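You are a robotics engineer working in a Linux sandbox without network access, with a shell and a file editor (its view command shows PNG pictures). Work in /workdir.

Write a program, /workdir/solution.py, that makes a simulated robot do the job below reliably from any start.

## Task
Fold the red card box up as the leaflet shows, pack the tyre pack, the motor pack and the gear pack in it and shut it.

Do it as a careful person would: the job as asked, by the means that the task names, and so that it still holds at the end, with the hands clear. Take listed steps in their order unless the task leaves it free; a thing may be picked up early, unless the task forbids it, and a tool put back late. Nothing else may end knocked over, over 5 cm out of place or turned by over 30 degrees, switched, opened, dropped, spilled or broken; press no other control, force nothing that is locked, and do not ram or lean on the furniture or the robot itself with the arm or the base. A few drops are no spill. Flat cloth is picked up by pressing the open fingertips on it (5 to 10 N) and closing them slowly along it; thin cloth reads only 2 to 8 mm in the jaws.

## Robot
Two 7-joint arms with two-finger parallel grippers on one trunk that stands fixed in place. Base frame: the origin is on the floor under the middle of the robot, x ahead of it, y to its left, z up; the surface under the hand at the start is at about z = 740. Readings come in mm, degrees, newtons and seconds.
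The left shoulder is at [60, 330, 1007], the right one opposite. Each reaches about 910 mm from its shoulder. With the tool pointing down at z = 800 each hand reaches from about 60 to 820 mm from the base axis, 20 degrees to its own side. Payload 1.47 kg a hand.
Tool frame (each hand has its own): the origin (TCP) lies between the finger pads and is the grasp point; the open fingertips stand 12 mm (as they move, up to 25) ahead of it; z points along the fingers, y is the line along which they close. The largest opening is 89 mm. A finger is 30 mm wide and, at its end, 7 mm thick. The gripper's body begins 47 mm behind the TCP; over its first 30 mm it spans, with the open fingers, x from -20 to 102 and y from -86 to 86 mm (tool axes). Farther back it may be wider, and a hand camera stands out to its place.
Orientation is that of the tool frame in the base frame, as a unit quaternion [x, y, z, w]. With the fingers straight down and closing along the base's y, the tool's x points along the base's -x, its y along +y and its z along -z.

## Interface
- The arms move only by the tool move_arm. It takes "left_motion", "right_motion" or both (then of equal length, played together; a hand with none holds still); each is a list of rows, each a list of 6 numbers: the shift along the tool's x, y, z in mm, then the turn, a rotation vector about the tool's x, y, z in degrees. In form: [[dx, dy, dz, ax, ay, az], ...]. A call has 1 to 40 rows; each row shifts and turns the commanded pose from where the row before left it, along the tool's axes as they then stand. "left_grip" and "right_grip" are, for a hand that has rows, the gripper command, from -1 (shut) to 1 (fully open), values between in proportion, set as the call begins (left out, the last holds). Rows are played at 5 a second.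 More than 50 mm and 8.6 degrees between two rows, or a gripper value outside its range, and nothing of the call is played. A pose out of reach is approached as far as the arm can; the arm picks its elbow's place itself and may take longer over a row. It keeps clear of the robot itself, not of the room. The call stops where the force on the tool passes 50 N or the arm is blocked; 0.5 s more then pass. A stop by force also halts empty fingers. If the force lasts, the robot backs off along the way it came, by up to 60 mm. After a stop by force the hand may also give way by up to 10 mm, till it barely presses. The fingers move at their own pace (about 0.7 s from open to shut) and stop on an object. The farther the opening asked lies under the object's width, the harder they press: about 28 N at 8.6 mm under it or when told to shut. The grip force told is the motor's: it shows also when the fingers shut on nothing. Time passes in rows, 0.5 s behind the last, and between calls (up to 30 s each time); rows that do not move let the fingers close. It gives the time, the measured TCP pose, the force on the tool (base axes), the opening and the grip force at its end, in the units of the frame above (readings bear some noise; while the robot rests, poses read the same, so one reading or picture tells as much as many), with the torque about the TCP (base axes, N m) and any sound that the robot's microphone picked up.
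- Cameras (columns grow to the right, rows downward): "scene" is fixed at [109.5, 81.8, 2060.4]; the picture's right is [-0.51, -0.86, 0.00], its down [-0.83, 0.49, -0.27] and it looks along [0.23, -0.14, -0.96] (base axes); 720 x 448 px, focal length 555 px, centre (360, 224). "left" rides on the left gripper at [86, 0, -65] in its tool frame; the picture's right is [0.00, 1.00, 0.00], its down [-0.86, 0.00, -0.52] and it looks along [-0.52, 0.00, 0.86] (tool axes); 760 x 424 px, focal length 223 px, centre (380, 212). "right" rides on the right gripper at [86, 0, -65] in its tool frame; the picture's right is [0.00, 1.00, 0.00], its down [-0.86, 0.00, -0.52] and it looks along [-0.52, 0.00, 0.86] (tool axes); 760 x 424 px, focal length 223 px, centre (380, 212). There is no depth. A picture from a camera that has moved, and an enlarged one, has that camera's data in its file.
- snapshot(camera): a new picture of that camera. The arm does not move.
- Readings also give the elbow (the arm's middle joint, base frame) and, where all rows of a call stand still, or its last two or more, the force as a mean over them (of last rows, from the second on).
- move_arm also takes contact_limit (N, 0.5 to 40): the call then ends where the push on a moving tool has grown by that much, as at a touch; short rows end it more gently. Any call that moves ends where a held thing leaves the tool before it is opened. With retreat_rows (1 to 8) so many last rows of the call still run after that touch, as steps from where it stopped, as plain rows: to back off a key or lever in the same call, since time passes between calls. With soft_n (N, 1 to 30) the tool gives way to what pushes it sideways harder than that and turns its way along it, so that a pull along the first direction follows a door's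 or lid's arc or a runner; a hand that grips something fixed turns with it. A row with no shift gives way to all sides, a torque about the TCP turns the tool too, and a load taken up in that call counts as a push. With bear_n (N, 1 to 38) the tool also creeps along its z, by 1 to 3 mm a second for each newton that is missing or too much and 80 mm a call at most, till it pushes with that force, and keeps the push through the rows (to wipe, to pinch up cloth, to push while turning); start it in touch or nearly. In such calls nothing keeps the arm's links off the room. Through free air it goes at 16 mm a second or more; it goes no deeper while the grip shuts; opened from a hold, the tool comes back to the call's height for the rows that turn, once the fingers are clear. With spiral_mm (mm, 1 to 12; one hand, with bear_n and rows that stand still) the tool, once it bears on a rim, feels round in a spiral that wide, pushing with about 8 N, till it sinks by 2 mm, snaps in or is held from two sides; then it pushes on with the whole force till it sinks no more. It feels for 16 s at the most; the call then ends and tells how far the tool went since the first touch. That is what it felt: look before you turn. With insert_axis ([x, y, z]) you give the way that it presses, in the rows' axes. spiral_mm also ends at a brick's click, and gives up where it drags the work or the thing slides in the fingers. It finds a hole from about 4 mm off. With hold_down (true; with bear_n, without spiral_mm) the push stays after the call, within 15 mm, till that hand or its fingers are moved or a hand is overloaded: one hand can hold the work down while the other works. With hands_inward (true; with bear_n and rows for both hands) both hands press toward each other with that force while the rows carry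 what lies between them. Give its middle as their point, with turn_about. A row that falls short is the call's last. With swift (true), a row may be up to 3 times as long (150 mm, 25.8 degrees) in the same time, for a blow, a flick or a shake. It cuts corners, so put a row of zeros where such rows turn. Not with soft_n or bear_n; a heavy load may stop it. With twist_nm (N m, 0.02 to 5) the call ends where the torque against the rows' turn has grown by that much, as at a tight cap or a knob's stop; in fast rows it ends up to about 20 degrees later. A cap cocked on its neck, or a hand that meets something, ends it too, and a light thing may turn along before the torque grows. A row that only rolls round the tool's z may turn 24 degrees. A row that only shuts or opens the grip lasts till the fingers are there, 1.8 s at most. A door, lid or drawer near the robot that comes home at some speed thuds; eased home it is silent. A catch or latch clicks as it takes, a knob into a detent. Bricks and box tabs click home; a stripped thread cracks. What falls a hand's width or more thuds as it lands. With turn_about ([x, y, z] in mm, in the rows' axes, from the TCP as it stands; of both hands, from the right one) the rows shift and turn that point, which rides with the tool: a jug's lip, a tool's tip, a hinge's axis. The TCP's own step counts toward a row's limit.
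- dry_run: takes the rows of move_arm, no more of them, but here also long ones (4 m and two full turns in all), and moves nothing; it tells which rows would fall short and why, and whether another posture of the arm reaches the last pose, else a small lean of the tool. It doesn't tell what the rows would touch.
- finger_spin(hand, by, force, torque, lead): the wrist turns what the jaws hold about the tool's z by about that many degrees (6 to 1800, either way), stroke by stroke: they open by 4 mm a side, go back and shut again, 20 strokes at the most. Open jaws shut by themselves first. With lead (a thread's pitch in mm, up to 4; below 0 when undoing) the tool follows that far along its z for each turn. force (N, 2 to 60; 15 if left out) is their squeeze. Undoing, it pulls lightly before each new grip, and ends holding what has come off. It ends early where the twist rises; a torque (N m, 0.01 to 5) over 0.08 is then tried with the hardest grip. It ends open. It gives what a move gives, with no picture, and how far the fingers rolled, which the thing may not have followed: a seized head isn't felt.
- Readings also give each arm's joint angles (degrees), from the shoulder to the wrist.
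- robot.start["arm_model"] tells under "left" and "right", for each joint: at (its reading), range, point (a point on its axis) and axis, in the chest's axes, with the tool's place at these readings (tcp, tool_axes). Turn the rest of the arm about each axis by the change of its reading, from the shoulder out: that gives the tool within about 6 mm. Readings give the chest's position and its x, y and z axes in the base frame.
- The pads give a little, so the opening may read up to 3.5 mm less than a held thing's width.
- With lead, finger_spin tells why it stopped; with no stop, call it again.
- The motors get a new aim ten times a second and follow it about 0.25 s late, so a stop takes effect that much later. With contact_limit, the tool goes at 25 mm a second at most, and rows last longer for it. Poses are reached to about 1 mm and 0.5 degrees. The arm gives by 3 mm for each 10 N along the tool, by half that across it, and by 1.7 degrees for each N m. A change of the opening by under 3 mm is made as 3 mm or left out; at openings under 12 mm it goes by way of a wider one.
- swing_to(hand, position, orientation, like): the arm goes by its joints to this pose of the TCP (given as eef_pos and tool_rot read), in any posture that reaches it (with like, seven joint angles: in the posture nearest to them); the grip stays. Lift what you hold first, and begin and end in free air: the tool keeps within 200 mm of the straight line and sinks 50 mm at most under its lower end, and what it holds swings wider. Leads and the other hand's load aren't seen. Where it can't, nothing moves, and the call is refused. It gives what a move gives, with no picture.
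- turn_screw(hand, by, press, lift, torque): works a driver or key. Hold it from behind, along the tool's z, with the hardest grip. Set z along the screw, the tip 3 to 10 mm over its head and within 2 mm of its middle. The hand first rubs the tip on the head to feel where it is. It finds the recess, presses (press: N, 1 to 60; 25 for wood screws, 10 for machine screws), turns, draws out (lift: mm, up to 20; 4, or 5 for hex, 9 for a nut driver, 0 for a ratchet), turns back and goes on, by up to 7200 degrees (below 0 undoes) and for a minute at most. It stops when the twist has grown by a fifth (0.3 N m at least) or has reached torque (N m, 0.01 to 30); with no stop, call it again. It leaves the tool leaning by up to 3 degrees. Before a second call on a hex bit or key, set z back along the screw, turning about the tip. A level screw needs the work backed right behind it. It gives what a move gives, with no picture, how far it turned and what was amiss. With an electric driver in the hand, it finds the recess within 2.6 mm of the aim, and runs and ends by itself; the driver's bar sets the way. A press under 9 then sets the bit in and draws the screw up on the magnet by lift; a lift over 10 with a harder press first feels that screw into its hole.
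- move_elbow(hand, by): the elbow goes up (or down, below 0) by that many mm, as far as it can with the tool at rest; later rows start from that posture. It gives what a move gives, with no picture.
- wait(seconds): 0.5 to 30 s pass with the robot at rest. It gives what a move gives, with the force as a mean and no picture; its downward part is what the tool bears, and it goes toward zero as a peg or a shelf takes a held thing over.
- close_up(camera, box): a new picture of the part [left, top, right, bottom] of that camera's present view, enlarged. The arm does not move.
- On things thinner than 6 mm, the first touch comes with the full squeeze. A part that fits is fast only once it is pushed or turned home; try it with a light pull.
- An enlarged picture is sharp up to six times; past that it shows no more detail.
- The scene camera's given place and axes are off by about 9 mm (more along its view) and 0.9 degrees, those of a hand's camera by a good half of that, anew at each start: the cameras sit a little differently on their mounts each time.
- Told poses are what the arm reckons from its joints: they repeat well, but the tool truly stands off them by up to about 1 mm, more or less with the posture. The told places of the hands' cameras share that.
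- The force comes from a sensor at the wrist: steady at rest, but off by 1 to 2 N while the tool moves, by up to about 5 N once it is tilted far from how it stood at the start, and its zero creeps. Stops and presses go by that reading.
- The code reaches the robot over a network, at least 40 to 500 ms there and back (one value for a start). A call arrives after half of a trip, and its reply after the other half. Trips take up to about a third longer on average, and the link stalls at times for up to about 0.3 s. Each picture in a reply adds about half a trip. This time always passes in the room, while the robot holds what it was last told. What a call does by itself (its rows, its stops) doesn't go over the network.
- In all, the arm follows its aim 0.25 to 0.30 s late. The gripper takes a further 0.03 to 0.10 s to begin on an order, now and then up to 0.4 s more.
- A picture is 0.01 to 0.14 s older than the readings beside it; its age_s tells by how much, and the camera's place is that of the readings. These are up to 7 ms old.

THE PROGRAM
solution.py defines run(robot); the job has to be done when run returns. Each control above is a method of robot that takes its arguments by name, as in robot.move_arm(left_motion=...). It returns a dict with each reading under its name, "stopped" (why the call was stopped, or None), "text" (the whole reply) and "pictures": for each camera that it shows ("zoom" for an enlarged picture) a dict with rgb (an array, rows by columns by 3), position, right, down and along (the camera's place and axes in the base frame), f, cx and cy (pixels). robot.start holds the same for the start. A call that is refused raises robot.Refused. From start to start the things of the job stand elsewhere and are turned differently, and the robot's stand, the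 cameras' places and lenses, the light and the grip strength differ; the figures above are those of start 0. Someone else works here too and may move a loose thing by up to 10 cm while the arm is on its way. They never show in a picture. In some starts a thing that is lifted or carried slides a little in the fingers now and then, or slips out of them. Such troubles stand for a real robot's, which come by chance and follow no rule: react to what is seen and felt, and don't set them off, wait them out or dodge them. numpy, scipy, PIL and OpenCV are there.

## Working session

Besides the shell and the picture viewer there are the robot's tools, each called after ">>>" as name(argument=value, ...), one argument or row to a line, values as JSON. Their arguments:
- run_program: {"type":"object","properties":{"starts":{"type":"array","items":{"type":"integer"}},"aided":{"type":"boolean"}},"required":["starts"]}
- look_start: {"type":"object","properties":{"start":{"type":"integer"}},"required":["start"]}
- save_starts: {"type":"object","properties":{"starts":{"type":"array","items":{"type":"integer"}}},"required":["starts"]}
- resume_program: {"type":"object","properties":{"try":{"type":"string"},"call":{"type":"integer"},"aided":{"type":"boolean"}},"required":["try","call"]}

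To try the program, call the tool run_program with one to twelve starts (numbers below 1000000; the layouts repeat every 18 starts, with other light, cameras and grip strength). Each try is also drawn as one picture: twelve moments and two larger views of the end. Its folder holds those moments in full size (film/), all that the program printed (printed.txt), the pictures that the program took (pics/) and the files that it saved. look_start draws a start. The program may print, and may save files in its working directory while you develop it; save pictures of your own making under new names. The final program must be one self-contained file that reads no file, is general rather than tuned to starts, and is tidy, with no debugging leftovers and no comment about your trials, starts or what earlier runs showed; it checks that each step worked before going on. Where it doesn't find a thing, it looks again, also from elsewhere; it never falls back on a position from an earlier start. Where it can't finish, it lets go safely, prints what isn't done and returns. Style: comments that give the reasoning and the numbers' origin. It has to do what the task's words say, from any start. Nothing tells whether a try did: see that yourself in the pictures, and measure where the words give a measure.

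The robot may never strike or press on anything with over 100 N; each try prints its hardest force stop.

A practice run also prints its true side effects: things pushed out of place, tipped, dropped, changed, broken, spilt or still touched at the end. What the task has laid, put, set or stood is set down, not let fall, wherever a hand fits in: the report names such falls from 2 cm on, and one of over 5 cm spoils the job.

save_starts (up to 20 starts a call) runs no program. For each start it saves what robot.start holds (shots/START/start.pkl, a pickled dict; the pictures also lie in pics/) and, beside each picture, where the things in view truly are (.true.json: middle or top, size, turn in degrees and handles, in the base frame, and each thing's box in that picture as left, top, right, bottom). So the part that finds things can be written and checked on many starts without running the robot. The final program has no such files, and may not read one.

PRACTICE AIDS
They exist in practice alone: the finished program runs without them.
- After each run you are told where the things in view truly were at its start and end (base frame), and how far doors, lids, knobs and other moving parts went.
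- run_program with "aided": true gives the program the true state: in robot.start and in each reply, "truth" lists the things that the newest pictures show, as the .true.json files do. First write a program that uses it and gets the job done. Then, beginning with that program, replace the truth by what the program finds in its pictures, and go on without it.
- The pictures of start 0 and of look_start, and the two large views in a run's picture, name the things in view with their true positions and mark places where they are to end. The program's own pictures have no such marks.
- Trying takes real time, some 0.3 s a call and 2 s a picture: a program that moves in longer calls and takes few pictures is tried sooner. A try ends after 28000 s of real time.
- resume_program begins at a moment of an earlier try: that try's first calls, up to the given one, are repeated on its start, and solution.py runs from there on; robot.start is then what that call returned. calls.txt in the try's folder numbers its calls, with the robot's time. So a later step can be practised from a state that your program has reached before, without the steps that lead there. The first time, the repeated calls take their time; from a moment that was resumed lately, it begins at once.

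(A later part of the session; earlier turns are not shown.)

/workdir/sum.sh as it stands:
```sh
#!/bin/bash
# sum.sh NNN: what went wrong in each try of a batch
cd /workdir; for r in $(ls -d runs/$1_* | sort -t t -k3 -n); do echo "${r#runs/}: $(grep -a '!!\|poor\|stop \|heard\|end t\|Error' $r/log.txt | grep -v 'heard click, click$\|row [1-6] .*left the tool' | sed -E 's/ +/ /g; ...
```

>>> run_program(
  starts=[19,20,21,22,25,26,32,33],
  aided=true,
)

```text
start 19: the program ran to its end; ended at 1032 s after 520 calls; force stops 0; side effects: none; picture: runs/045_start19/film.png
truly, at the start (base frame, mm): red card box middle [492.0, -14.0, 741.0], turned -101.0 degrees; tyre pack middle [447.0, -247.0, 751.0], turned -96.0 degrees; red card box inside top [494.0, -14.0, 743.0], turned -101.0 degrees; motor pack middle [497.0, 215.0, 752.0], turned 42.0 degrees; gear pack middle [674.0, 125.0, 750.0], turned 139.0 degrees; red card box right side middle [471.0, -119.0, 741.0], turned to 0.0 degrees (shut 90.0, open 0.0); red card box left front ear middle [430.0, 107.0, 741.0], turned to -0.0 degrees (shut 90.0, open 0.0); red card box right front ear middle [389.0, -102.0, 741.0], turned to -0.0 degrees (shut 90.0, open 0.0); red card box left side middle [513.0, 91.0, 741.0], turned to 0.0 degrees (shut 90.0, open 0.0); red card box right back ear middle [551.0, -135.0, 741.0], turned to 0.0 degrees (shut 90.0, open 0.0); red card box front wall middle [411.0, 2.0, 741.0], turned to -0.0 degrees (shut 90.0, open 0.0); red card box wall top middle [388.0, 7.0, 741.0], turned to -0.0 degrees (shut 90.0, open 0.0); red card box inner wall middle [365.0, 11.0, 741.0], turned to 0.0 degrees (shut 90.0, open 0.0); red card box left back ear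 middle [593.0, 75.0, 741.0], turned to 0.0 degrees (shut 90.0, open 0.0); red card box back wall middle [573.0, -30.0, 741.0], turned to -0.0 degrees (shut 90.0, open 0.0); red card box right lid wing middle [632.0, -141.0, 741.0], turned to 0.0 degrees (shut 90.0, open 0.0)
truly, at the end (base frame, mm): red card box middle [407.0, 2.0, 741.0], turned -90.0 degrees; tyre pack middle [407.0, -40.0, 754.0], turned 180.0 degrees; red card box inside top [409.0, 2.0, 743.0], turned -90.0 degrees; motor pack middle [408.0, 6.0, 755.0], turned 0.0 degrees; gear pack middle [408.0, 52.0, 753.0], turned 179.0 degrees; scrap tray middle [520.0, 400.0, 751.0], turned -93.0 degrees; red card box left side middle [407.0, 89.0, 762.0], turned to 90.0 degrees (shut 90.0, open 0.0); red card box left lid wing middle [412.0, 83.0, 768.0], turned to 95.7 degrees (shut 90.0, open 0.0); red card box right side middle [407.0, -84.0, 762.0], turned to 89.9 degrees (shut 90.0, open 0.0); red card box right lid wing middle [412.0, -78.0, 768.0], turned to 95.4 degrees (shut 90.0, open 0.0); red card box left back ear middle [466.0, 65.0, 762.0], turned to 89.3 degrees (shut 90.0, open 0.0); red card box right back ear middle [466.0, -61.0, 762.0], turned to 89.3 degrees (shut 90.0, open 0.0); red card box wall top middle [349.0, 2.0, 783.0], turned to 81.8 degrees (shut 90.0, open 0.0)
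truly, parts that move: red card box right side turns from 90 (shut) to 0 (open) degrees: 0 at the start, 0 to 147.6 on the way, 89.9 at the end; red card box left front ear turns from 90 (shut) to 0 (open) degrees: -0 at the start, -42.1 to 144.9 on the way, 89.5 at the end; red card box right front ear turns from 90 (shut) to 0 (open) degrees: -0 at the start, -33.1 to 144.6 on the way, 89.5 at the end; red card box left side turns from 90 (shut) to 0 (open) degrees: 0 at the start, 0 to 149.7 on the way, 90 at the end; red card box right back ear turns from 90 (shut) to 0 (open) degrees: 0 at the start, -33.1 to 144.8 on the way, 89.3 at the end; red card box front wall turns from 90 (shut) to 0 (open) degrees: -0 at the start, -0 to 90.7 on the way, 89.3 at the end; red card box wall top turns from 90 (shut) to 0 (open) degrees: -0 at the start, -0 to 98.5 on the way, 81.8 at the end; red card box inner wall turns from 90 (shut) to 0 (open) degrees: 0 at the start, 0 to 108.1 on the way, 97.1 at the end
packing the tyre pack: the fingers missed it
packing the tyre pack: it is not where it was

start 20: the program ran to its end; ended at 994 s after 496 calls; force stops 0; side effects: none; picture: runs/045_start20/film.png
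truly, at the start (base frame, mm): red card box middle [350.0, 24.0, 741.0], turned -51.0 degrees; tyre pack middle [430.0, -174.0, 751.0], turned -137.0 degrees; red card box inside top [351.0, 25.0, 743.0], turned -51.0 degrees; motor pack middle [513.0, 294.0, 752.0], turned 91.0 degrees; gear pack middle [280.0, 208.0, 750.0], turned -172.0 degrees; red card box right front ear middle [351.0, -112.0, 741.0], turned to -0.0 degrees (shut 90.0, open 0.0); red card box right side middle [416.0, -60.0, 741.0], turned to 0.0 degrees (shut 90.0, open 0.0); red card box left lid wing middle [415.0, 200.0, 741.0], turned to 0.0 degrees (shut 90.0, open 0.0); scrap tray middle [420.0, 400.0, 751.0], turned -93.0 degrees; red card box front wall middle [285.0, -28.0, 741.0], turned to -0.0 degrees (shut 90.0, open 0.0); red card box wall top middle [267.0, -43.0, 741.0], turned to -0.0 degrees (shut 90.0, open 0.0); red card box left back ear middle [347.0, 158.0, 741.0], turned to 0.0 degrees (shut 90.0, open 0.0); red card box inner wall middle [248.0, -57.0, 741.0], turned to 0.0 degrees (shut 90.0, open 0.0); red card box right back ear middle [480.0, -9.0, 741.0], turned to 0.0 degrees (shut 90.0, open 0.0); red thumb nut middle [440.0, 537.0, 791.0], turned -90.0 degrees; red card box back wall middle [414.0, 75.0, 741.0], turned to -0.0 degrees (shut 90.0, open 0.0)
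truly, at the end (base frame, mm): red card box middle [375.0, 0.0, 741.0], turned -90.0 degrees; tyre pack middle [377.0, -40.0, 754.0], turned 179.0 degrees; red card box inside top [376.0, 0.0, 743.0], turned -90.0 degrees; motor pack middle [377.0, 9.0, 755.0], turned 179.0 degrees; gear pack middle [378.0, 48.0, 753.0], turned 179.0 degrees; scrap tray middle [420.0, 400.0, 751.0], turned -93.0 degrees; red card box left side middle [375.0, 87.0, 762.0], turned to 89.2 degrees (shut 90.0, open 0.0); red card box right side middle [374.0, -86.0, 762.0], turned to 90.1 degrees (shut 90.0, open 0.0); red card box left lid wing middle [380.0, 81.0, 768.0], turned to 96.5 degrees (shut 90.0, open 0.0); red card box right lid wing middle [379.0, -80.0, 768.0], turned to 95.0 degrees (shut 90.0, open 0.0); red card box left back ear middle [434.0, 63.0, 762.0], turned to 89.3 degrees (shut 90.0, open 0.0); red card box right back ear middle [433.0, -63.0, 762.0], turned to 89.3 degrees (shut 90.0, open 0.0); red card box wall top middle [316.0, 1.0, 783.0], turned to 81.8 degrees (shut 90.0, open 0.0)
truly, parts that move: red card box right front ear turns from 90 (shut) to 0 (open) degrees: -0 at the start, -27.9 to 145.6 on the way, 89.5 at the end; red card box right side turns from 90 (shut) to 0 (open) degrees: 0 at the start, 0 to 146.4 on the way, 90.1 at the end; red card box left lid wing turns from 90 (shut) to 0 (open) degrees: 0 at the start, 0 to 163.3 on the way, 96.5 at the end; red card box front wall turns from 90 (shut) to 0 (open) degrees: -0 at the start, -0 to 90.7 on the way, 89.4 at the end; red card box wall top turns from 90 (shut) to 0 (open) degrees: -0 at the start, -0 to 97.5 on the way, 81.8 at the end; red card box left back ear turns from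 90 (shut) to 0 (open) degrees: 0 at the start, -51.3 to 145.2 on the way, 89.3 at the end; red card box inner wall turns from 90 (shut) to 0 (open) degrees: 0 at the start, 0 to 108.7 on the way, 97.7 at the end; red card box right back ear turns from 90 (shut) to 0 (open) degrees: 0 at the start, -27.9 to 145.2 on the way, 89.3 at the end

start 21: the program ran to its end; ended at 1144 s after 512 calls; force stops 0; side effects: none; picture: runs/045_start21/film.png
truly, at the start (base frame, mm): red card box middle [477.0, 2.0, 741.0], turned -108.0 degrees; tyre pack middle [437.0, -171.0, 751.0], turned -48.0 degrees; red card box inside top [478.0, 1.0, 743.0], turned -108.0 degrees; motor pack middle [554.0, 227.0, 752.0], turned 178.0 degrees; gear pack middle [640.0, 161.0, 750.0], turned 169.0 degrees; red card box right side middle [443.0, -100.0, 741.0], turned to 0.0 degrees (shut 90.0, open 0.0); red card box right back ear middle [520.0, -125.0, 741.0], turned to 0.0 degrees (shut 90.0, open 0.0); red card box right front ear middle [363.0, -73.0, 741.0], turned to -0.0 degrees (shut 90.0, open 0.0); red card box back wall middle [555.0, -24.0, 741.0], turned to -0.0 degrees (shut 90.0, open 0.0); red card box front wall middle [399.0, 28.0, 741.0], turned to -0.0 degrees (shut 90.0, open 0.0); red card box right lid wing middle [599.0, -142.0, 741.0], turned to 0.0 degrees (shut 90.0, open 0.0); red card box wall top middle [376.0, 35.0, 741.0], turned to -0.0 degrees (shut 90.0, open 0.0); red card box left front ear middle [431.0, 130.0, 741.0], turned to -0.0 degrees (shut 90.0, open 0.0); red card box inner wall middle [354.0, 43.0, 741.0], turned to -0.0 degrees (shut 90.0, open 0.0); red card box lid middle [628.0, -49.0, 741.0],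 turned to -0.0 degrees (shut 90.0, open 0.0); red card box left side middle [511.0, 103.0, 741.0], turned to 0.0 degrees (shut 90.0, open 0.0)
truly, at the end (base frame, mm): red card box middle [458.0, 1.0, 741.0], turned -90.0 degrees; tyre pack middle [459.0, -41.0, 754.0], turned -1.0 degrees; red card box inside top [460.0, 1.0, 743.0], turned -90.0 degrees; motor pack middle [459.0, 7.0, 755.0], turned 179.0 degrees; gear pack middle [459.0, 49.0, 753.0], turned 179.0 degrees; scrap tray middle [570.0, 400.0, 751.0], turned -93.0 degrees; red card box left side middle [459.0, 88.0, 762.0], turned to 89.0 degrees (shut 90.0, open 0.0); red card box right side middle [457.0, -85.0, 762.0], turned to 90.6 degrees (shut 90.0, open 0.0); red card box left lid wing middle [463.0, 81.0, 768.0], turned to 95.6 degrees (shut 90.0, open 0.0); red card box right lid wing middle [462.0, -80.0, 768.0], turned to 95.2 degrees (shut 90.0, open 0.0); gearbox cover middle [590.0, 605.0, 767.0], turned -90.0 degrees; red card box left back ear middle [517.0, 64.0, 762.0], turned to 89.2 degrees (shut 90.0, open 0.0); red card box right back ear middle [516.0, -63.0, 762.0], turned to 89.3 degrees (shut 90.0, open 0.0)
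truly, parts that move: red card box right side turns from 90 (shut) to 0 (open) degrees: 0 at the start, 0 to 148 on the way, 90.6 at the end; red card box right back ear turns from 90 (shut) to 0 (open) degrees: 0 at the start, -34.6 to 145.1 on the way, 89.3 at the end; red card box right front ear turns from 90 (shut) to 0 (open) degrees: -0 at the start, -34.7 to 144.8 on the way, 89.5 at the end; red card box back wall turns from 90 (shut) to 0 (open) degrees: -0 at the start, -0.5 to 90.6 on the way, 86.9 at the end; red card box front wall turns from 90 (shut) to 0 (open) degrees: -0 at the start, -0 to 90.7 on the way, 89.4 at the end; red card box right lid wing turns from 90 (shut) to 0 (open) degrees: 0 at the start, 0 to 160.6 on the way, 95.2 at the end; red card box wall top turns from 90 (shut) to 0 (open) degrees: -0 at the start, -0 to 97.3 on the way, 81.2 at the end; red card box left front ear turns from 90 (shut) to 0 (open) degrees: -0 at the start, -39.7 to 144.4 on the way, 89.5 at the end

start 22: the program ran to its end; ended at 1014 s after 493 calls; force stops 0; side effects: none; picture: runs/045_start22/film.png
truly, at the start (base frame, mm): red card box middle [382.0, 140.0, 741.0], turned -132.0 degrees; tyre pack middle [283.0, -54.0, 751.0], turned 31.0 degrees; red card box inside top [384.0, 139.0, 743.0], turned -132.0 degrees; motor pack middle [515.0, 347.0, 752.0], turned 86.0 degrees; gear pack middle [575.0, 270.0, 750.0], turned -158.0 degrees; red thumb nut middle [440.0, 587.0, 791.0], turned -90.0 degrees; scrap tray middle [420.0, 450.0, 751.0], turned -93.0 degrees; drive gear middle [440.0, 628.0, 764.0], turned -84.0 degrees; gearbox cover middle [440.0, 655.0, 767.0], turned -90.0 degrees; red card box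 right lid wing middle [439.0, -40.0, 741.0], turned to 0.0 degrees (shut 90.0, open 0.0); red card box lid middle [502.0, 34.0, 741.0], turned to -0.0 degrees (shut 90.0, open 0.0); red card box lid flap middle [556.0, -14.0, 741.0], turned to 0.0 degrees (shut 90.0, open 0.0); red card box right back ear middle [373.0, 6.0, 741.0], turned to 0.0 degrees (shut 90.0, open 0.0); red card box back wall middle [444.0, 85.0, 741.0], turned to -0.0 degrees (shut 90.0, open 0.0); leaflet middle [649.0, 655.0, 873.0], turned -90.0 degrees; red card box left lid wing middle [568.0, 105.0, 741.0], turned to 0.0 degrees (shut 90.0, open 0.0)
truly, at the end (base frame, mm): red card box middle [354.0, -1.0, 742.0], turned -90.0 degrees; tyre pack middle [355.0, -43.0, 754.0], turned 0.0 degrees; red card box inside top [356.0, -1.0, 743.0], turned -90.0 degrees; motor pack middle [356.0, 4.0, 755.0], turned 1.0 degrees; gear pack middle [356.0, 50.0, 753.0], turned 179.0 degrees; scrap tray middle [420.0, 450.0, 751.0], turned -93.0 degrees; red thumb nut middle [440.0, 587.0, 791.0], turned -90.0 degrees; drive gear middle [440.0, 628.0, 764.0], turned -84.0 degrees; red card box right lid wing middle [358.0, -82.0, 784.0], turned to 95.7 degrees (shut 90.0, open 0.0); red card box left lid wing middle [358.0, 79.0, 784.0], turned to 94.8 degrees (shut 90.0, open 0.0); gearbox cover middle [440.0, 655.0, 767.0], turned -90.0 degrees; red card box right side middle [354.0, -88.0, 762.0], turned to 90.1 degrees (shut 90.0, open 0.0); red card box left side middle [354.0, 85.0, 762.0], turned to 89.7 degrees (shut 90.0, open 0.0); red card box right back ear middle [413.0, -64.0, 762.0], turned to 89.2 degrees (shut 90.0, open 0.0); red card box left back ear middle [413.0, 62.0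, 762.0], turned to 89.1 degrees (shut 90.0, open 0.0); red card box lid middle [365.0, -1.0, 798.0], turned to 79.4 degrees (shut 90.0, open 0.0)
truly, parts that move: red card box right lid wing turns from 90 (shut) to 0 (open) degrees: 0 at the start, 0 to 161.6 on the way, 95.7 at the end; red card box lid turns from 90 (shut) to 0 (open) degrees: -0 at the start, -0.2 to 79.5 on the way, 79.4 at the end; red card box lid flap turns from 90 (shut) to 0 (open) degrees: 0 at the start, 0 to 97.6 on the way, 87.3 at the end; red card box right back ear turns from 90 (shut) to 0 (open) degrees: 0 at the start, -36.4 to 145.1 on the way, 89.2 at the end; red card box back wall turns from 90 (shut) to 0 (open) degrees: -0 at the start, -0.4 to 90.6 on the way, 85.1 at the end; red card box left lid wing turns from 90 (shut) to 0 (open) degrees: 0 at the start, 0 to 160.8 on the way, 94.8 at the end; red card box left front ear turns from 90 (shut) to 0 (open) degrees: -0 at the start, -40.1 to 145.3 on the way, 89.5 at the end; red card box inner wall turns from 90 (shut) to 0 (open) degrees: 0 at the start, 0 to 108.7 on the way, 85.2 at the end
Stopped: shutting the lid did not work. Not done: shut the lid.

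start 25: the program ran to its end; ended at 1101 s after 528 calls; force stops 0; side effects: none; picture: runs/045_start25/film.png
truly, at the start (base frame, mm): red card box middle [462.0, 71.0, 741.0], turned -124.0 degrees; tyre pack middle [357.0, -141.0, 751.0], turned -137.0 degrees; red card box inside top [463.0, 70.0, 743.0], turned -124.0 degrees; motor pack middle [537.0, 322.0, 752.0], turned -60.0 degrees; gear pack middle [504.0, 233.0, 750.0], turned -33.0 degrees; scrap tray middle [520.0, 450.0, 751.0], turned -93.0 degrees; red card box left front ear middle [451.0, 207.0, 741.0], turned to -0.0 degrees (shut 90.0, open 0.0); red card box left side middle [521.0, 160.0, 741.0], turned to 0.0 degrees (shut 90.0, open 0.0); red card box right back ear middle [470.0, -63.0, 741.0], turned to 0.0 degrees (shut 90.0, open 0.0); red card box right lid wing middle [543.0, -99.0, 741.0], turned to 0.0 degrees (shut 90.0, open 0.0); red card box right side middle [402.0, -18.0, 741.0], turned to 0.0 degrees (shut 90.0, open 0.0); red thumb nut middle [540.0, 587.0, 791.0], turned -90.0 degrees; red card box wall top middle [373.0, 130.0, 741.0], turned to -0.0 degrees (shut 90.0, open 0.0); red card box inner wall middle [354.0, 143.0, 741.0], turned to 0.0 degrees (shut 90.0, open 0.0); red card box back wall middle [530.0, 26.0, 741.0], turned to -0.0 degrees (shut 90.0, open 0.0); red card box left back ear middle [589.0, 115.0, 741.0], turned to 0.0 degrees (shut 90.0, open 0.0)
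truly, at the end (base frame, mm): red card box middle [411.0, 3.0, 741.0], turned -90.0 degrees; tyre pack middle [413.0, -38.0, 754.0], turned -179.0 degrees; red card box inside top [412.0, 3.0, 743.0], turned -90.0 degrees; motor pack middle [412.0, 6.0, 755.0], turned 0.0 degrees; gear pack middle [413.0, 51.0, 753.0], turned -1.0 degrees; scrap tray middle [520.0, 450.0, 751.0], turned -93.0 degrees; red thumb nut middle [540.0, 587.0, 791.0], turned -90.0 degrees; red card box left side middle [411.0, 90.0, 762.0], turned to 89.0 degrees (shut 90.0, open 0.0); red card box left lid wing middle [415.0, 83.0, 768.0], turned to 95.6 degrees (shut 90.0, open 0.0); red card box right side middle [410.0, -84.0, 762.0], turned to 90.6 degrees (shut 90.0, open 0.0); red card box right lid wing middle [415.0, -78.0, 768.0], turned to 96.5 degrees (shut 90.0, open 0.0); drive gear middle [540.0, 628.0, 764.0], turned -84.0 degrees; gearbox cover middle [540.0, 655.0, 767.0], turned -90.0 degrees; red card box left back ear middle [469.0, 66.0, 762.0], turned to 89.2 degrees (shut 90.0, open 0.0); red card box right back ear middle [469.0, -60.0, 762.0], turned to 89.3 degrees (shut 90.0, open 0.0); red card box wall top middle [352.0, 3.0, 783.0], turned to 81.5 degrees (shut 90.0, open 0.0)
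truly, parts that move: red card box left front ear turns from 90 (shut) to 0 (open) degrees: -0 at the start, -40 to 144.7 on the way, 89.5 at the end; red card box left side turns from 90 (shut) to 0 (open) degrees: 0 at the start, 0 to 149.2 on the way, 89 at the end; red card box right back ear turns from 90 (shut) to 0 (open) degrees: 0 at the start, -37 to 145 on the way, 89.3 at the end; red card box right lid wing turns from 90 (shut) to 0 (open) degrees: 0 at the start, 0 to 162.7 on the way, 96.5 at the end; red card box right side turns from 90 (shut) to 0 (open) degrees: 0 at the start, 0 to 148.5 on the way, 90.6 at the end; red card box wall top turns from 90 (shut) to 0 (open) degrees: -0 at the start, -0 to 98.6 on the way, 81.5 at the end; red card box inner wall turns from 90 (shut) to 0 (open) degrees: 0 at the start, 0 to 108.5 on the way, 97.4 at the end; red card box back wall turns from 90 (shut) to 0 (open) degrees: -0 at the start, -0.5 to 90.6 on the way, 86.9 at the end
setting the tyre pack aside: the fingers missed it
setting the tyre pack aside: it is not where it was
packing the motor pack: it slipped out of the fingers
packing the gear pack: it slipped out of the fingers

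start 26: the program ran to its end; ended at 1104 s after 508 calls; force stops 0; side effects: none; picture: runs/045_start26/film.png
truly, at the start (base frame, mm): red card box middle [546.0, -6.0, 741.0], turned -85.0 degrees; tyre pack middle [505.0, -242.0, 751.0], turned -58.0 degrees; red card box inside top [547.0, -6.0, 743.0], turned -85.0 degrees; motor pack middle [643.0, 191.0, 752.0], turned 15.0 degrees; gear pack middle [459.0, 254.0, 750.0], turned -8.0 degrees; red card box right front ear middle [472.0, -120.0, 741.0], turned to -0.0 degrees (shut 90.0, open 0.0); red card box left front ear middle [453.0, 93.0, 741.0], turned to -0.0 degrees (shut 90.0, open 0.0); red card box wall top middle [440.0, -15.0, 741.0], turned to -0.0 degrees (shut 90.0, open 0.0); red card box inner wall middle [417.0, -18.0, 741.0], turned to 0.0 degrees (shut 90.0, open 0.0); red card box front wall middle [464.0, -13.0, 741.0], turned to -0.0 degrees (shut 90.0, open 0.0); red card box right side middle [555.0, -113.0, 741.0], turned to 0.0 degrees (shut 90.0, open 0.0); red card box left side middle [536.0, 101.0, 741.0], turned to 0.0 degrees (shut 90.0, open 0.0); red card box right back ear middle [636.0, -105.0, 741.0], turned to 0.0 degrees (shut 90.0, open 0.0); red card box left back ear middle [617.0, 108.0, 741.0], turned to 0.0 degrees (shut 90.0, open 0.0); red card box back wall middle [628.0, 1.0, 741.0], turned to -0.0 degrees (shut 90.0, open 0.0); scrap tray middle [570.0, 400.0, 751.0], turned -93.0 degrees
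truly, at the end (base frame, mm): red card box middle [464.0, 2.0, 741.0], turned -89.0 degrees; tyre pack middle [467.0, -41.0, 754.0], turned 1.0 degrees; red card box inside top [466.0, 2.0, 743.0], turned -89.0 degrees; motor pack middle [467.0, 5.0, 755.0], turned 1.0 degrees; gear pack middle [466.0, 52.0, 753.0], turned 2.0 degrees; scrap tray middle [570.0, 400.0, 751.0], turned -93.0 degrees; red thumb nut middle [590.0, 537.0, 791.0], turned -90.0 degrees; red card box left side middle [463.0, 88.0, 762.0], turned to 89.0 degrees (shut 90.0, open 0.0); red card box left lid wing middle [468.0, 83.0, 768.0], turned to 94.4 degrees (shut 90.0, open 0.0); drive gear middle [590.0, 578.0, 764.0], turned -84.0 degrees; red card box right side middle [465.0, -85.0, 762.0], turned to 90.3 degrees (shut 90.0, open 0.0); red card box right lid wing middle [470.0, -78.0, 768.0], turned to 97.0 degrees (shut 90.0, open 0.0); gearbox cover middle [590.0, 605.0, 767.0], turned -90.0 degrees; red card box left back ear middle [522.0, 66.0, 762.0], turned to 89.2 degrees (shut 90.0, open 0.0)
truly, parts that move: red card box right front ear turns from 90 (shut) to 0 (open) degrees: -0 at the start, -34.8 to 144.5 on the way, 89.5 at the end; red card box left front ear turns from 90 (shut) to 0 (open) degrees: -0 at the start, -37.2 to 144.9 on the way, 89.5 at the end; red card box wall top turns from 90 (shut) to 0 (open) degrees: -0 at the start, -0 to 98.5 on the way, 81.6 at the end; red card box inner wall turns from 90 (shut) to 0 (open) degrees: 0 at the start, 0 to 107.9 on the way, 97.3 at the end; red card box front wall turns from 90 (shut) to 0 (open) degrees: -0 at the start, -0 to 90.7 on the way, 89.3 at the end; red card box right side turns from 90 (shut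) to 0 (open) degrees: 0 at the start, 0 to 148 on the way, 90.3 at the end; red card box left side turns from 90 (shut) to 0 (open) degrees: 0 at the start, 0 to 148.6 on the way, 89 at the end; red card box right back ear turns from 90 (shut) to 0 (open) degrees: 0 at the start, -34.7 to 144.5 on the way, 89.3 at the end

start 32: the program ran to its end; ended at 1203 s after 558 calls; force stops 1, the hardest at 50 N; side effects: none; picture: runs/045_start32/film.png
truly, at the start (base frame, mm): red card box middle [496.0, 78.0, 741.0], turned 162.0 degrees; tyre pack middle [427.0, -243.0, 751.0], turned -99.0 degrees; red card box inside top [495.0, 77.0, 743.0], turned 162.0 degrees; motor pack middle [312.0, 118.0, 752.0], turned 168.0 degrees; gear pack middle [399.0, 260.0, 750.0], turned 99.0 degrees; red card box lid flap middle [424.0, -142.0, 741.0], turned to 0.0 degrees (shut 90.0, open 0.0); red card box lid middle [447.0, -73.0, 741.0], turned to -0.0 degrees (shut 90.0, open 0.0); red card box left lid wing middle [538.0, -106.0, 741.0], turned to 0.0 degrees (shut 90.0, open 0.0); red card box right lid wing middle [354.0, -46.0, 741.0], turned to 0.0 degrees (shut 90.0, open 0.0); red card box back wall middle [470.0, 0.0, 741.0], turned to -0.0 degrees (shut 90.0, open 0.0); red card box right front ear middle [420.0, 191.0, 741.0], turned to -0.0 degrees (shut 90.0, open 0.0); red card box left back ear middle [572.0, -32.0, 741.0], turned to 0.0 degrees (shut 90.0, open 0.0); red card box right back ear middle [369.0, 34.0, 741.0], turned to 0.0 degrees (shut 90.0, open 0.0); red card box right side middle [394.0, 111.0, 741.0], turned to 0.0 degrees (shut 90.0, open 0.0); red card box wall top middle [528.0, 179.0, 741.0], turned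 to -0.0 degrees (shut 90.0, open 0.0); red card box inner wall middle [536.0, 201.0, 741.0], turned to 0.0 degrees (shut 90.0, open 0.0)
truly, at the end (base frame, mm): red card box middle [374.0, 2.0, 741.0], turned -90.0 degrees; tyre pack middle [375.0, -41.0, 754.0], turned -180.0 degrees; red card box inside top [376.0, 2.0, 743.0], turned -90.0 degrees; motor pack middle [374.0, 9.0, 755.0], turned 179.0 degrees; gear pack middle [374.0, 52.0, 753.0], turned 180.0 degrees; scrap tray middle [470.0, 400.0, 751.0], turned -93.0 degrees; red thumb nut middle [490.0, 537.0, 791.0], turned -90.0 degrees; drive gear middle [490.0, 578.0, 764.0], turned -84.0 degrees; gearbox cover middle [490.0, 605.0, 767.0], turned -90.0 degrees; red card box left side middle [374.0, 89.0, 762.0], turned to 89.0 degrees (shut 90.0, open 0.0); red card box left lid wing middle [378.0, 82.0, 768.0], turned to 96.1 degrees (shut 90.0, open 0.0); red card box right side middle [374.0, -85.0, 762.0], turned to 90.2 degrees (shut 90.0, open 0.0); red card box right lid wing middle [379.0, -78.0, 768.0], turned to 96.4 degrees (shut 90.0, open 0.0); red card box left back ear middle [432.0, 65.0, 762.0], turned to 89.2 degrees (shut 90.0, open 0.0); red card box right back ear middle [432.0, -61.0, 762.0], turned to 89.3 degrees (shut 90.0, open 0.0); red card box wall top middle [315.0, 2.0, 783.0], turned to 81.6 degrees (shut 90.0, open 0.0)
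truly, parts that move: red card box lid flap turns from 90 (shut) to 0 (open) degrees: 0 at the start, 0 to 101 on the way, 86.3 at the end; red card box lid turns from 90 (shut) to 0 (open) degrees: -0 at the start, -0.2 to 92.8 on the way, 92.8 at the end; red card box left lid wing turns from 90 (shut) to 0 (open) degrees: 0 at the start, 0 to 162.7 on the way, 96.1 at the end; red card box right lid wing turns from 90 (shut) to 0 (open) degrees: 0 at the start, 0 to 162.8 on the way, 96.4 at the end; red card box back wall turns from 90 (shut) to 0 (open) degrees: -0 at the start, -0.5 to 90.6 on the way, 86.9 at the end; red card box right front ear turns from 90 (shut) to 0 (open) degrees: -0 at the start, -41.3 to 144.3 on the way, 89.5 at the end; red card box left back ear turns from 90 (shut) to 0 (open) degrees: 0 at the start, -28.2 to 145 on the way, 89.2 at the end; red card box right back ear turns from 90 (shut) to 0 (open) degrees: 0 at the start, -41.3 to 144.7 on the way, 89.3 at the end

start 33: the program ran to its end; ended at 1015 s after 498 calls; force stops 0; side effects: none; picture: runs/045_start33/film.png
truly, at the start (base frame, mm): red card box middle [429.0, 132.0, 741.0], turned -100.0 degrees; tyre pack middle [466.0, -50.0, 751.0], turned 159.0 degrees; red card box inside top [430.0, 132.0, 743.0], turned -100.0 degrees; motor pack middle [707.0, 341.0, 752.0], turned 97.0 degrees; gear pack middle [558.0, 383.0, 750.0], turned -94.0 degrees; scrap tray middle [520.0, 500.0, 751.0], turned -93.0 degrees; red thumb nut middle [540.0, 637.0, 791.0], turned -90.0 degrees; red card box left side middle [447.0, 237.0, 741.0], turned to 0.0 degrees (shut 90.0, open 0.0); red card box left back ear middle [528.0, 223.0,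 741.0], turned to 0.0 degrees (shut 90.0, open 0.0); red card box left front ear middle [365.0, 252.0, 741.0], turned to -0.0 degrees (shut 90.0, open 0.0); red card box right side middle [410.0, 26.0, 741.0], turned to 0.0 degrees (shut 90.0, open 0.0); red card box left lid wing middle [605.0, 199.0, 741.0], turned to 0.0 degrees (shut 90.0, open 0.0); red card box right front ear middle [327.0, 41.0, 741.0], turned to -0.0 degrees (shut 90.0, open 0.0); red card box right back ear middle [490.0, 12.0, 741.0], turned to 0.0 degrees (shut 90.0, open 0.0); drive gear middle [540.0, 678.0, 764.0], turned -84.0 degrees; gearbox cover middle [540.0, 705.0, 767.0], turned -90.0 degrees
truly, at the end (base frame, mm): red card box middle [512.0, -36.0, 741.0], turned -90.0 degrees; tyre pack middle [514.0, -77.0, 754.0], turned -180.0 degrees; red card box inside top [514.0, -36.0, 743.0], turned -90.0 degrees; motor pack middle [513.0, -29.0, 755.0], turned -180.0 degrees; gear pack middle [514.0, 10.0, 753.0], turned -180.0 degrees; scrap tray middle [520.0, 500.0, 751.0], turned -93.0 degrees; red card box right side middle [513.0, -122.0, 762.0], turned to 90.2 degrees (shut 90.0, open 0.0); red card box wall top middle [454.0, -36.0, 783.0], turned to 80.9 degrees (shut 90.0, open 0.0); red card box front wall middle [451.0, -36.0, 762.0], turned to 89.3 degrees (shut 90.0, open 0.0); red card box inner wall middle [458.0, -36.0, 763.0], turned to 98.0 degrees (shut 90.0, open 0.0); red card box right back ear middle [572.0, -99.0, 762.0], turned to 85.9 degrees (shut 90.0, open 0.0); red card box right lid wing middle [640.0, -116.0, 818.0], turned to 95.9 degrees (shut 90.0, open 0.0)
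truly, parts that move: red card box left side turns from 90 (shut) to 0 (open) degrees: 0 at the start, 0 to 148.1 on the way, 88.8 at the end; red card box left back ear turns from 90 (shut) to 0 (open) degrees: 0 at the start, -35.4 to 144.9 on the way, 85.4 at the end; red card box left front ear turns from 90 (shut) to 0 (open) degrees: -0 at the start, -35.5 to 144.6 on the way, 89.5 at the end; red card box right side turns from 90 (shut) to 0 (open) degrees: 0 at the start, 0 to 148.3 on the way, 90.2 at the end; red card box left lid wing turns from 90 (shut) to 0 (open) degrees: 0 at the start, 0 to 161.1 on the way, 96.2 at the end; red card box right front ear turns from 90 (shut) to 0 (open) degrees: -0 at the start, -36.1 to 145 on the way, 89.5 at the end; red card box right back ear turns from 90 (shut) to 0 (open) degrees: 0 at the start, -36 to 145.6 on the way, 85.9 at the end; red card box inner wall turns from 90 (shut) to 0 (open) degrees: -0 at the start, -0 to 108.6 on the way, 98 at the end
shutting the lid: the left hand cannot reach its place
Stopped: shutting the lid did not work. Not done: shut the lid.
```

```bash
cd /workdir; ./sum.sh 045
```

```text
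045_start19: [399] !! packing the tyre pack: the fingers missed it|[409] !! packing the tyre pack: it is not where it was|[520] end t=1032 FINAL fron=89 inne=97 back=87 lid=93 flap=86|
045_start20: [496] end t=994 FINAL fron=89 inne=98 back=87 lid=93 flap=86|
045_start21: [512] end t=1144 FINAL back=87 fron=89 inne=98 lid=93 flap=86|
045_start22: [493] !! Stopped: shutting the lid did not work. Not done: shut the lid.|[493] end t=1014 FINAL lid=79 flap=87 back=85 inne=85 fron=89|
045_start25: [22] !! setting the tyre pack aside: the fingers missed it|[28] !! setting the tyre pack aside: it is not where it was|[423] !! packing the motor pack: it slipped out of the fingers|[462] !! packing the gear pack: it slipped out of the fingers|[528] end t=1101 FINAL inne=97 back=87 lid=93 flap=86 fron=89|
045_start26: [508] end t=1103 FINAL inne=97 fron=89 back=87 lid=93 flap=86|
045_start32: [155] poor fit 0.58 381 -1 270 err [-1.4 0. -0.4]|[236] poor fit 0.61 381 -2 270 err [-0.1 0.6 -0.4]|[343] poor fit 0.57 349 -4 269 err [-2.2 -0.6 0.1]|[359] stop  5 (left hand): the force on the tool passed its limit at 50 N (the readings|[439] poor fit 0.59 346 -2 268 err [1.2 0.4 0.5]|[524] poor fit 0.58 379 2 270 err [-1. 0.7 0.2]|[558] end t=1203 FINAL flap=86 lid=93 back=87 inne=98 fron=89|
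045_start33: [493] !! shutting the lid: the left hand cannot reach its place|[498] !! Stopped: shutting the lid did not work. Not done: shut the lid.|[498] end t=1015 FINAL inne=98 fron=89 back=41 lid=-0 flap=49|
```

```bash
cd /workdir; ls; wc -l src/*; cat mk.sh sum.sh rs.sh
```

```text
__pycache__
dev
mk.sh
mont.py
p.sh
pics
q.sh
rs.sh
runs
shots
solution.py
src
start0
sum.sh
vis.py
  122 src/a_base.py
  115 src/b_model.py
  311 src/b_vision.py
  205 src/c_arms.py
  151 src/d_moves.py
  681 src/e_job.py
 1585 total
#!/bin/bash
# mk.sh [extra dev files]: builds solution.py; with no argument the clean program
cd /workdir; cat src/a_base.py src/b_model.py src/b_vision.py src/c_arms.py src/d_moves.py src/e_job.py > solution.py
for f in "$@"; do cat dev/$f.py >> solution.py; done; python3 -m py_compile solution.py
#!/bin/bash
# sum.sh NNN: what went wrong in each try of a batch
cd /workdir; for r in $(ls -d runs/$1_* | sort -t t -k3 -n); do echo "${r#runs/}: $(grep -a '!!\|poor\|stop \|heard\|end t\|Error' $r/log.txt | grep -v 'heard click, click$\|row [1-6] .*left the tool' | sed -E 's/ +/ /g; s/stopped in row//; s/; the commanded.*//' | cut -c1-${2:-110} | tr '\n' '|')"; done
#!/bin/bash
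# rs.sh run call [until]: debug build that resumes from a saved state
cd /workdir; ./mk.sh debug $4; echo "_FROM[0]='$(cat runs/$1/state_$(printf %03d $2).b64)'" >> solution.py
[ -n "$3" ] && echo "_UNTIL[0]='$3'" >> solution.py; true
```

```bash
cd /workdir; cat src/a_base.py src/b_model.py
```

```text
"""Fold the red card box as its leaflet shows, pack the three packs and shut it.

Units are mm, degrees and newtons. The box frame has its origin on the table under
the middle of the box's floor, x toward its right side and y toward its lid.

Folded card springs back to about 0.5 of the angle it was bent to, and to 0.6 of it
when it is held there for ten seconds. So each panel is bent well past its place
and held, while the other hand pins the blank to the table. The hand cameras find
the box before every step and check the step afterwards.
"""
from collections import namedtuple
from itertools import product

import cv2
import numpy as np
from numpy.linalg import norm
from scipy.optimize import least_squares
from scipy.spatial.transform import Rotation

TABLE = 740.0    # height of the table top, from the robot's description
OPEN = 88.8      # the jaws' largest opening, as it reads
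CLEAR = 190      # TCP height that passes over the half-open lid (140 mm)
SET_TIME = 10    # seconds for which a bent crease is held


class GiveUp(Exception):
    """The job cannot go on; the text says why."""


class Failed(Exception):
    """One try at a step went wrong; the step may be tried again."""


# ------------------------------------------------------------------ geometry

def vec(*values):
    return np.array(values, float)


def sin(angle):
    return np.sin(np.radians(angle))


def cos(angle):
    return np.cos(np.radians(angle))


def wrap(angle, period=360):
    return (angle + period / 2) % period - period / 2


def heading(angle):
    return vec(cos(angle), sin(angle), 0)


def turn(rotation_vector):
    return cv2.Rodrigues(np.radians(np.asarray(rotation_vector, float)))[0]


def rotation_vector(matrix):
    return Rotation.from_matrix(matrix).as_rotvec(degrees=True)


X, Y, UP = np.eye(3)

# Where a hand's camera points, as a heading in the frame of the side worked on.
OUTWARD, BACK, INWARD, FRONT = 0, 90, 180, 270


def fingertip(gap=0.0, finger=0):
    """A pad's end (finger = +-1), or the point between both, in the tool frame.

    The fingers swing on 55 mm links, so their tips stand from 12 mm (open) to
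    25 mm (nearly shut) ahead of the TCP.
    """
    return vec(0, finger * gap / 2, np.sqrt(55 ** 2 - (gap / 2 - 9) ** 2) - 29.8)


class Pose(namedtuple("Pose", "position axes")):
    """A tool pose in the base frame."""

    def moved(self, shift):
        return Pose(self.position + shift, self.axes)

    def drawn_back(self, distance):
        return self.moved(-distance * self.axes[:, 2])


class Frame:
    """Axes on the table. With side = -1 they are mirrored in x, so that one
    description of a move serves the right and the left half of the box."""

    def __init__(self, x, y, yaw, side=1):
        self.origin = vec(x, y, TABLE)
        self.mirror = vec(1, side, 1)
        self.axes = turn(yaw * UP) * vec(side, 1, 1)

    def point(self, local):
        return self.origin + np.asarray(local, float) @ self.axes.T

    def local(self, point):
        return (point - self.origin) @ self.axes

    def pose(self, point, camera, lean=(0, 0), at=fingertip()):
        """The pose that puts the tool's point `at` on `point`, fingers down, with
        the camera toward a heading and the wrist leaning by (x, y) degrees."""
        upright = np.column_stack([heading(camera), heading(camera - 90), -UP])
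        axes = self.axes @ turn((-lean[1], lean[0], 0)) @ upright * self.mirror
        return Pose(self.point(point) - axes @ (at * self.mirror), axes)

    def view(self, eye, camera, slant=0):
        """The pose that puts the hand's camera at `eye`. The fingers hide the
        picture's lower part; a lean of 16 degrees centres the rest on the point
        below the camera, and `slant` turns it from there toward the fingers."""
        lean = (slant - 16) * heading(camera)
        return self.pose(eye, camera, lean, at=vec(86, 0, -65))

    def touched(self, pose, at):
        """Where the tool's point `at` is in this frame."""
        return self.local(pose.position + pose.axes @ (at * self.mirror))


# ------------------------------------------------------------------- the box

# Measured on pictures of the flat blank; the creases lie in the card's mid-plane.
CARD = 3.0
HALF_X, HALF_Y = 86.5, 61.6      # the floor, to its creases
WALL = 41.2                      # height of the walls
EAR_Y, WING_X = 58.3, 82.3       # creases of the ears and of the lid's wings
LID_Y, FLAP_Y = 102.8, 215.6     # creases of the lid and of its flap
SIDE_NAME = {1: "right", -1: "left"}


class Panel:
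    """A piece of the blank: its outline when flat, and the crease that joins it
    to its parent, given as a point on it and the direction away from the parent."""

    def __init__(self, parent, crease, away, outline):
        self.parent, self.crease, self.axis = parent, crease, np.cross(away, UP)
        self.outline = np.array([(x, y, 0) for x, y in outline], float)
        points, tangents = [], []
        for start, end in zip(self.outline, np.roll(self.outline, -1, 0)):
            count = int(norm(end - start) / 4)
            points += [start + (end - start) * (k + 1) / (count + 1) for k in range(count)]
            tangents += [(end - start) / norm(end - start)] * count
        self.rim, self.tangents = np.array(points), np.array(tangents)
        area = cv2.contourArea(self.outline[:, :2].astype(np.float32), oriented=True)
        self.outward = np.cross(self.tangents, UP) * np.sign(area)


def make_panels():
    def whole(half):
        return half + [(-x, y) for x, y in reversed(half)]

    panels = {
        "floor": Panel(None, HALF_Y * Y, -Y, whole([(HALF_X, -HALF_Y), (HALF_X, HALF_Y)])),
        "front": Panel("floor", -HALF_Y * Y, -Y, whole([(86, -HALF_Y), (88, -68), (88, -102.8)])),
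        "top": Panel("front", -102.8 * Y, -Y, whole([(83.5, -102.8), (83.3, -109.2)])),
        "inner": Panel("top", -109.2 * Y, -Y, whole([
            (83.3, -109.2), (80.7, -148.2), (67, -148.2), (65, -151), (31, -151), (29, -148.2)])),
        "back": Panel("floor", HALF_Y * Y, Y, whole([(HALF_X, HALF_Y), (HALF_X, LID_Y)])),
        "lid": Panel("back", LID_Y * Y, Y, whole([(WING_X, LID_Y), (WING_X, FLAP_Y)])),
        "flap": Panel("lid", FLAP_Y * Y, Y, whole([(77, FLAP_Y), (65.5, 248.2)])),
    }
    halves = (
        ("side", "floor", HALF_X * X, X,
         [(HALF_X, -EAR_Y), (127.4, -EAR_Y), (127.4, EAR_Y), (HALF_X, EAR_Y)]),
        ("front ear", "{} side", -EAR_Y * Y, -Y,
         [(90, -EAR_Y), (90, -111), (115.5, -111), (125.4, -91), (125.4, -EAR_Y)]),
        ("back ear", "{} side", EAR_Y * Y, Y,
         [(90, EAR_Y), (90, 106.4), (115.5, 106.4), (125.4, 86.5), (125.4, EAR_Y)]),
        ("wing", "lid", WING_X * X, X,
         [(WING_X, 108.5), (88, 110.5), (93.5, 114), (100.3, 120.5), (107.5, 131.3), (114.8, 146),
          (114.8, 196), (WING_X, 209)]),
    )
    for (side, word), (name, parent, crease, away, outline) in product(SIDE_NAME.items(), halves):
        mirror = vec(side, 1, 1)
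        panels[f"{word} {name}"] = Panel(parent.format(word), crease * mirror, away * mirror,
                                         [(side * x, y) for x, y in outline])
    return panels


PANELS = make_panels()


class Box(dict):
    """The box's state: "x", "y", "yaw" and each panel's fold angle. The angle of
    "floor" is its tilt about the back crease; the back wall's counts from the table."""

    def __missing__(self, name):
        return 0.0

    def changed(self, changes):
        return Box({**self, **changes})

    def frame(self, side=1):
        return Frame(self["x"], self["y"], self["yaw"], side)

    def toward(self, goal, part, floor):
        """The box that part of the way to another place, its floor at a tilt."""
        return self.changed({"x": self["x"] + part * (goal["x"] - self["x"]),
                             "y": self["y"] + part * (goal["y"] - self["y"]),
                             "yaw": self["yaw"] + part * wrap(goal["yaw"] - self["yaw"]), "floor": floor})

    def is_near(self, goal, distance, angle):
        return (norm(goal.middle() - self.middle()) < distance
                and abs(wrap(goal["yaw"] - self["yaw"])) < angle)

    def placements(self):
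        """For each panel, the rotation and shift from the flat blank to the base frame."""
        frame = self.frame()
        placed = {None: (frame.axes, frame.origin + CARD / 2 * UP)}
        for name, panel in PANELS.items():
            rotation, shift = placed[None if name == "back" else panel.parent]
            folded = rotation @ turn(panel.axis * self[name])
            placed[name] = folded, shift + (rotation - folded) @ panel.crease
        del placed[None]
        return placed

    def outside(self, name, x, y):
        """The box-frame point on a panel's outer face that is at (x, y) when flat."""
        rotation, shift = self.placements()[name]
        return self.frame().local(rotation @ vec(x, y, -CARD / 2) + shift)

    def middle(self):
        """The middle of the flat blank, on the table."""
        return self.frame().point((0, 48, 0))

    def faces(self, eye):
        """Like placements, for the side of the card that is turned toward the eye."""
        faces = {}
        for name, (rotation, shift) in self.placements().items():
            normal = rotation[:, 2]
            faces[name] = rotation, shift + normal * np.sign(normal @ (eye - shift)) * CARD / 2
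        return faces
```

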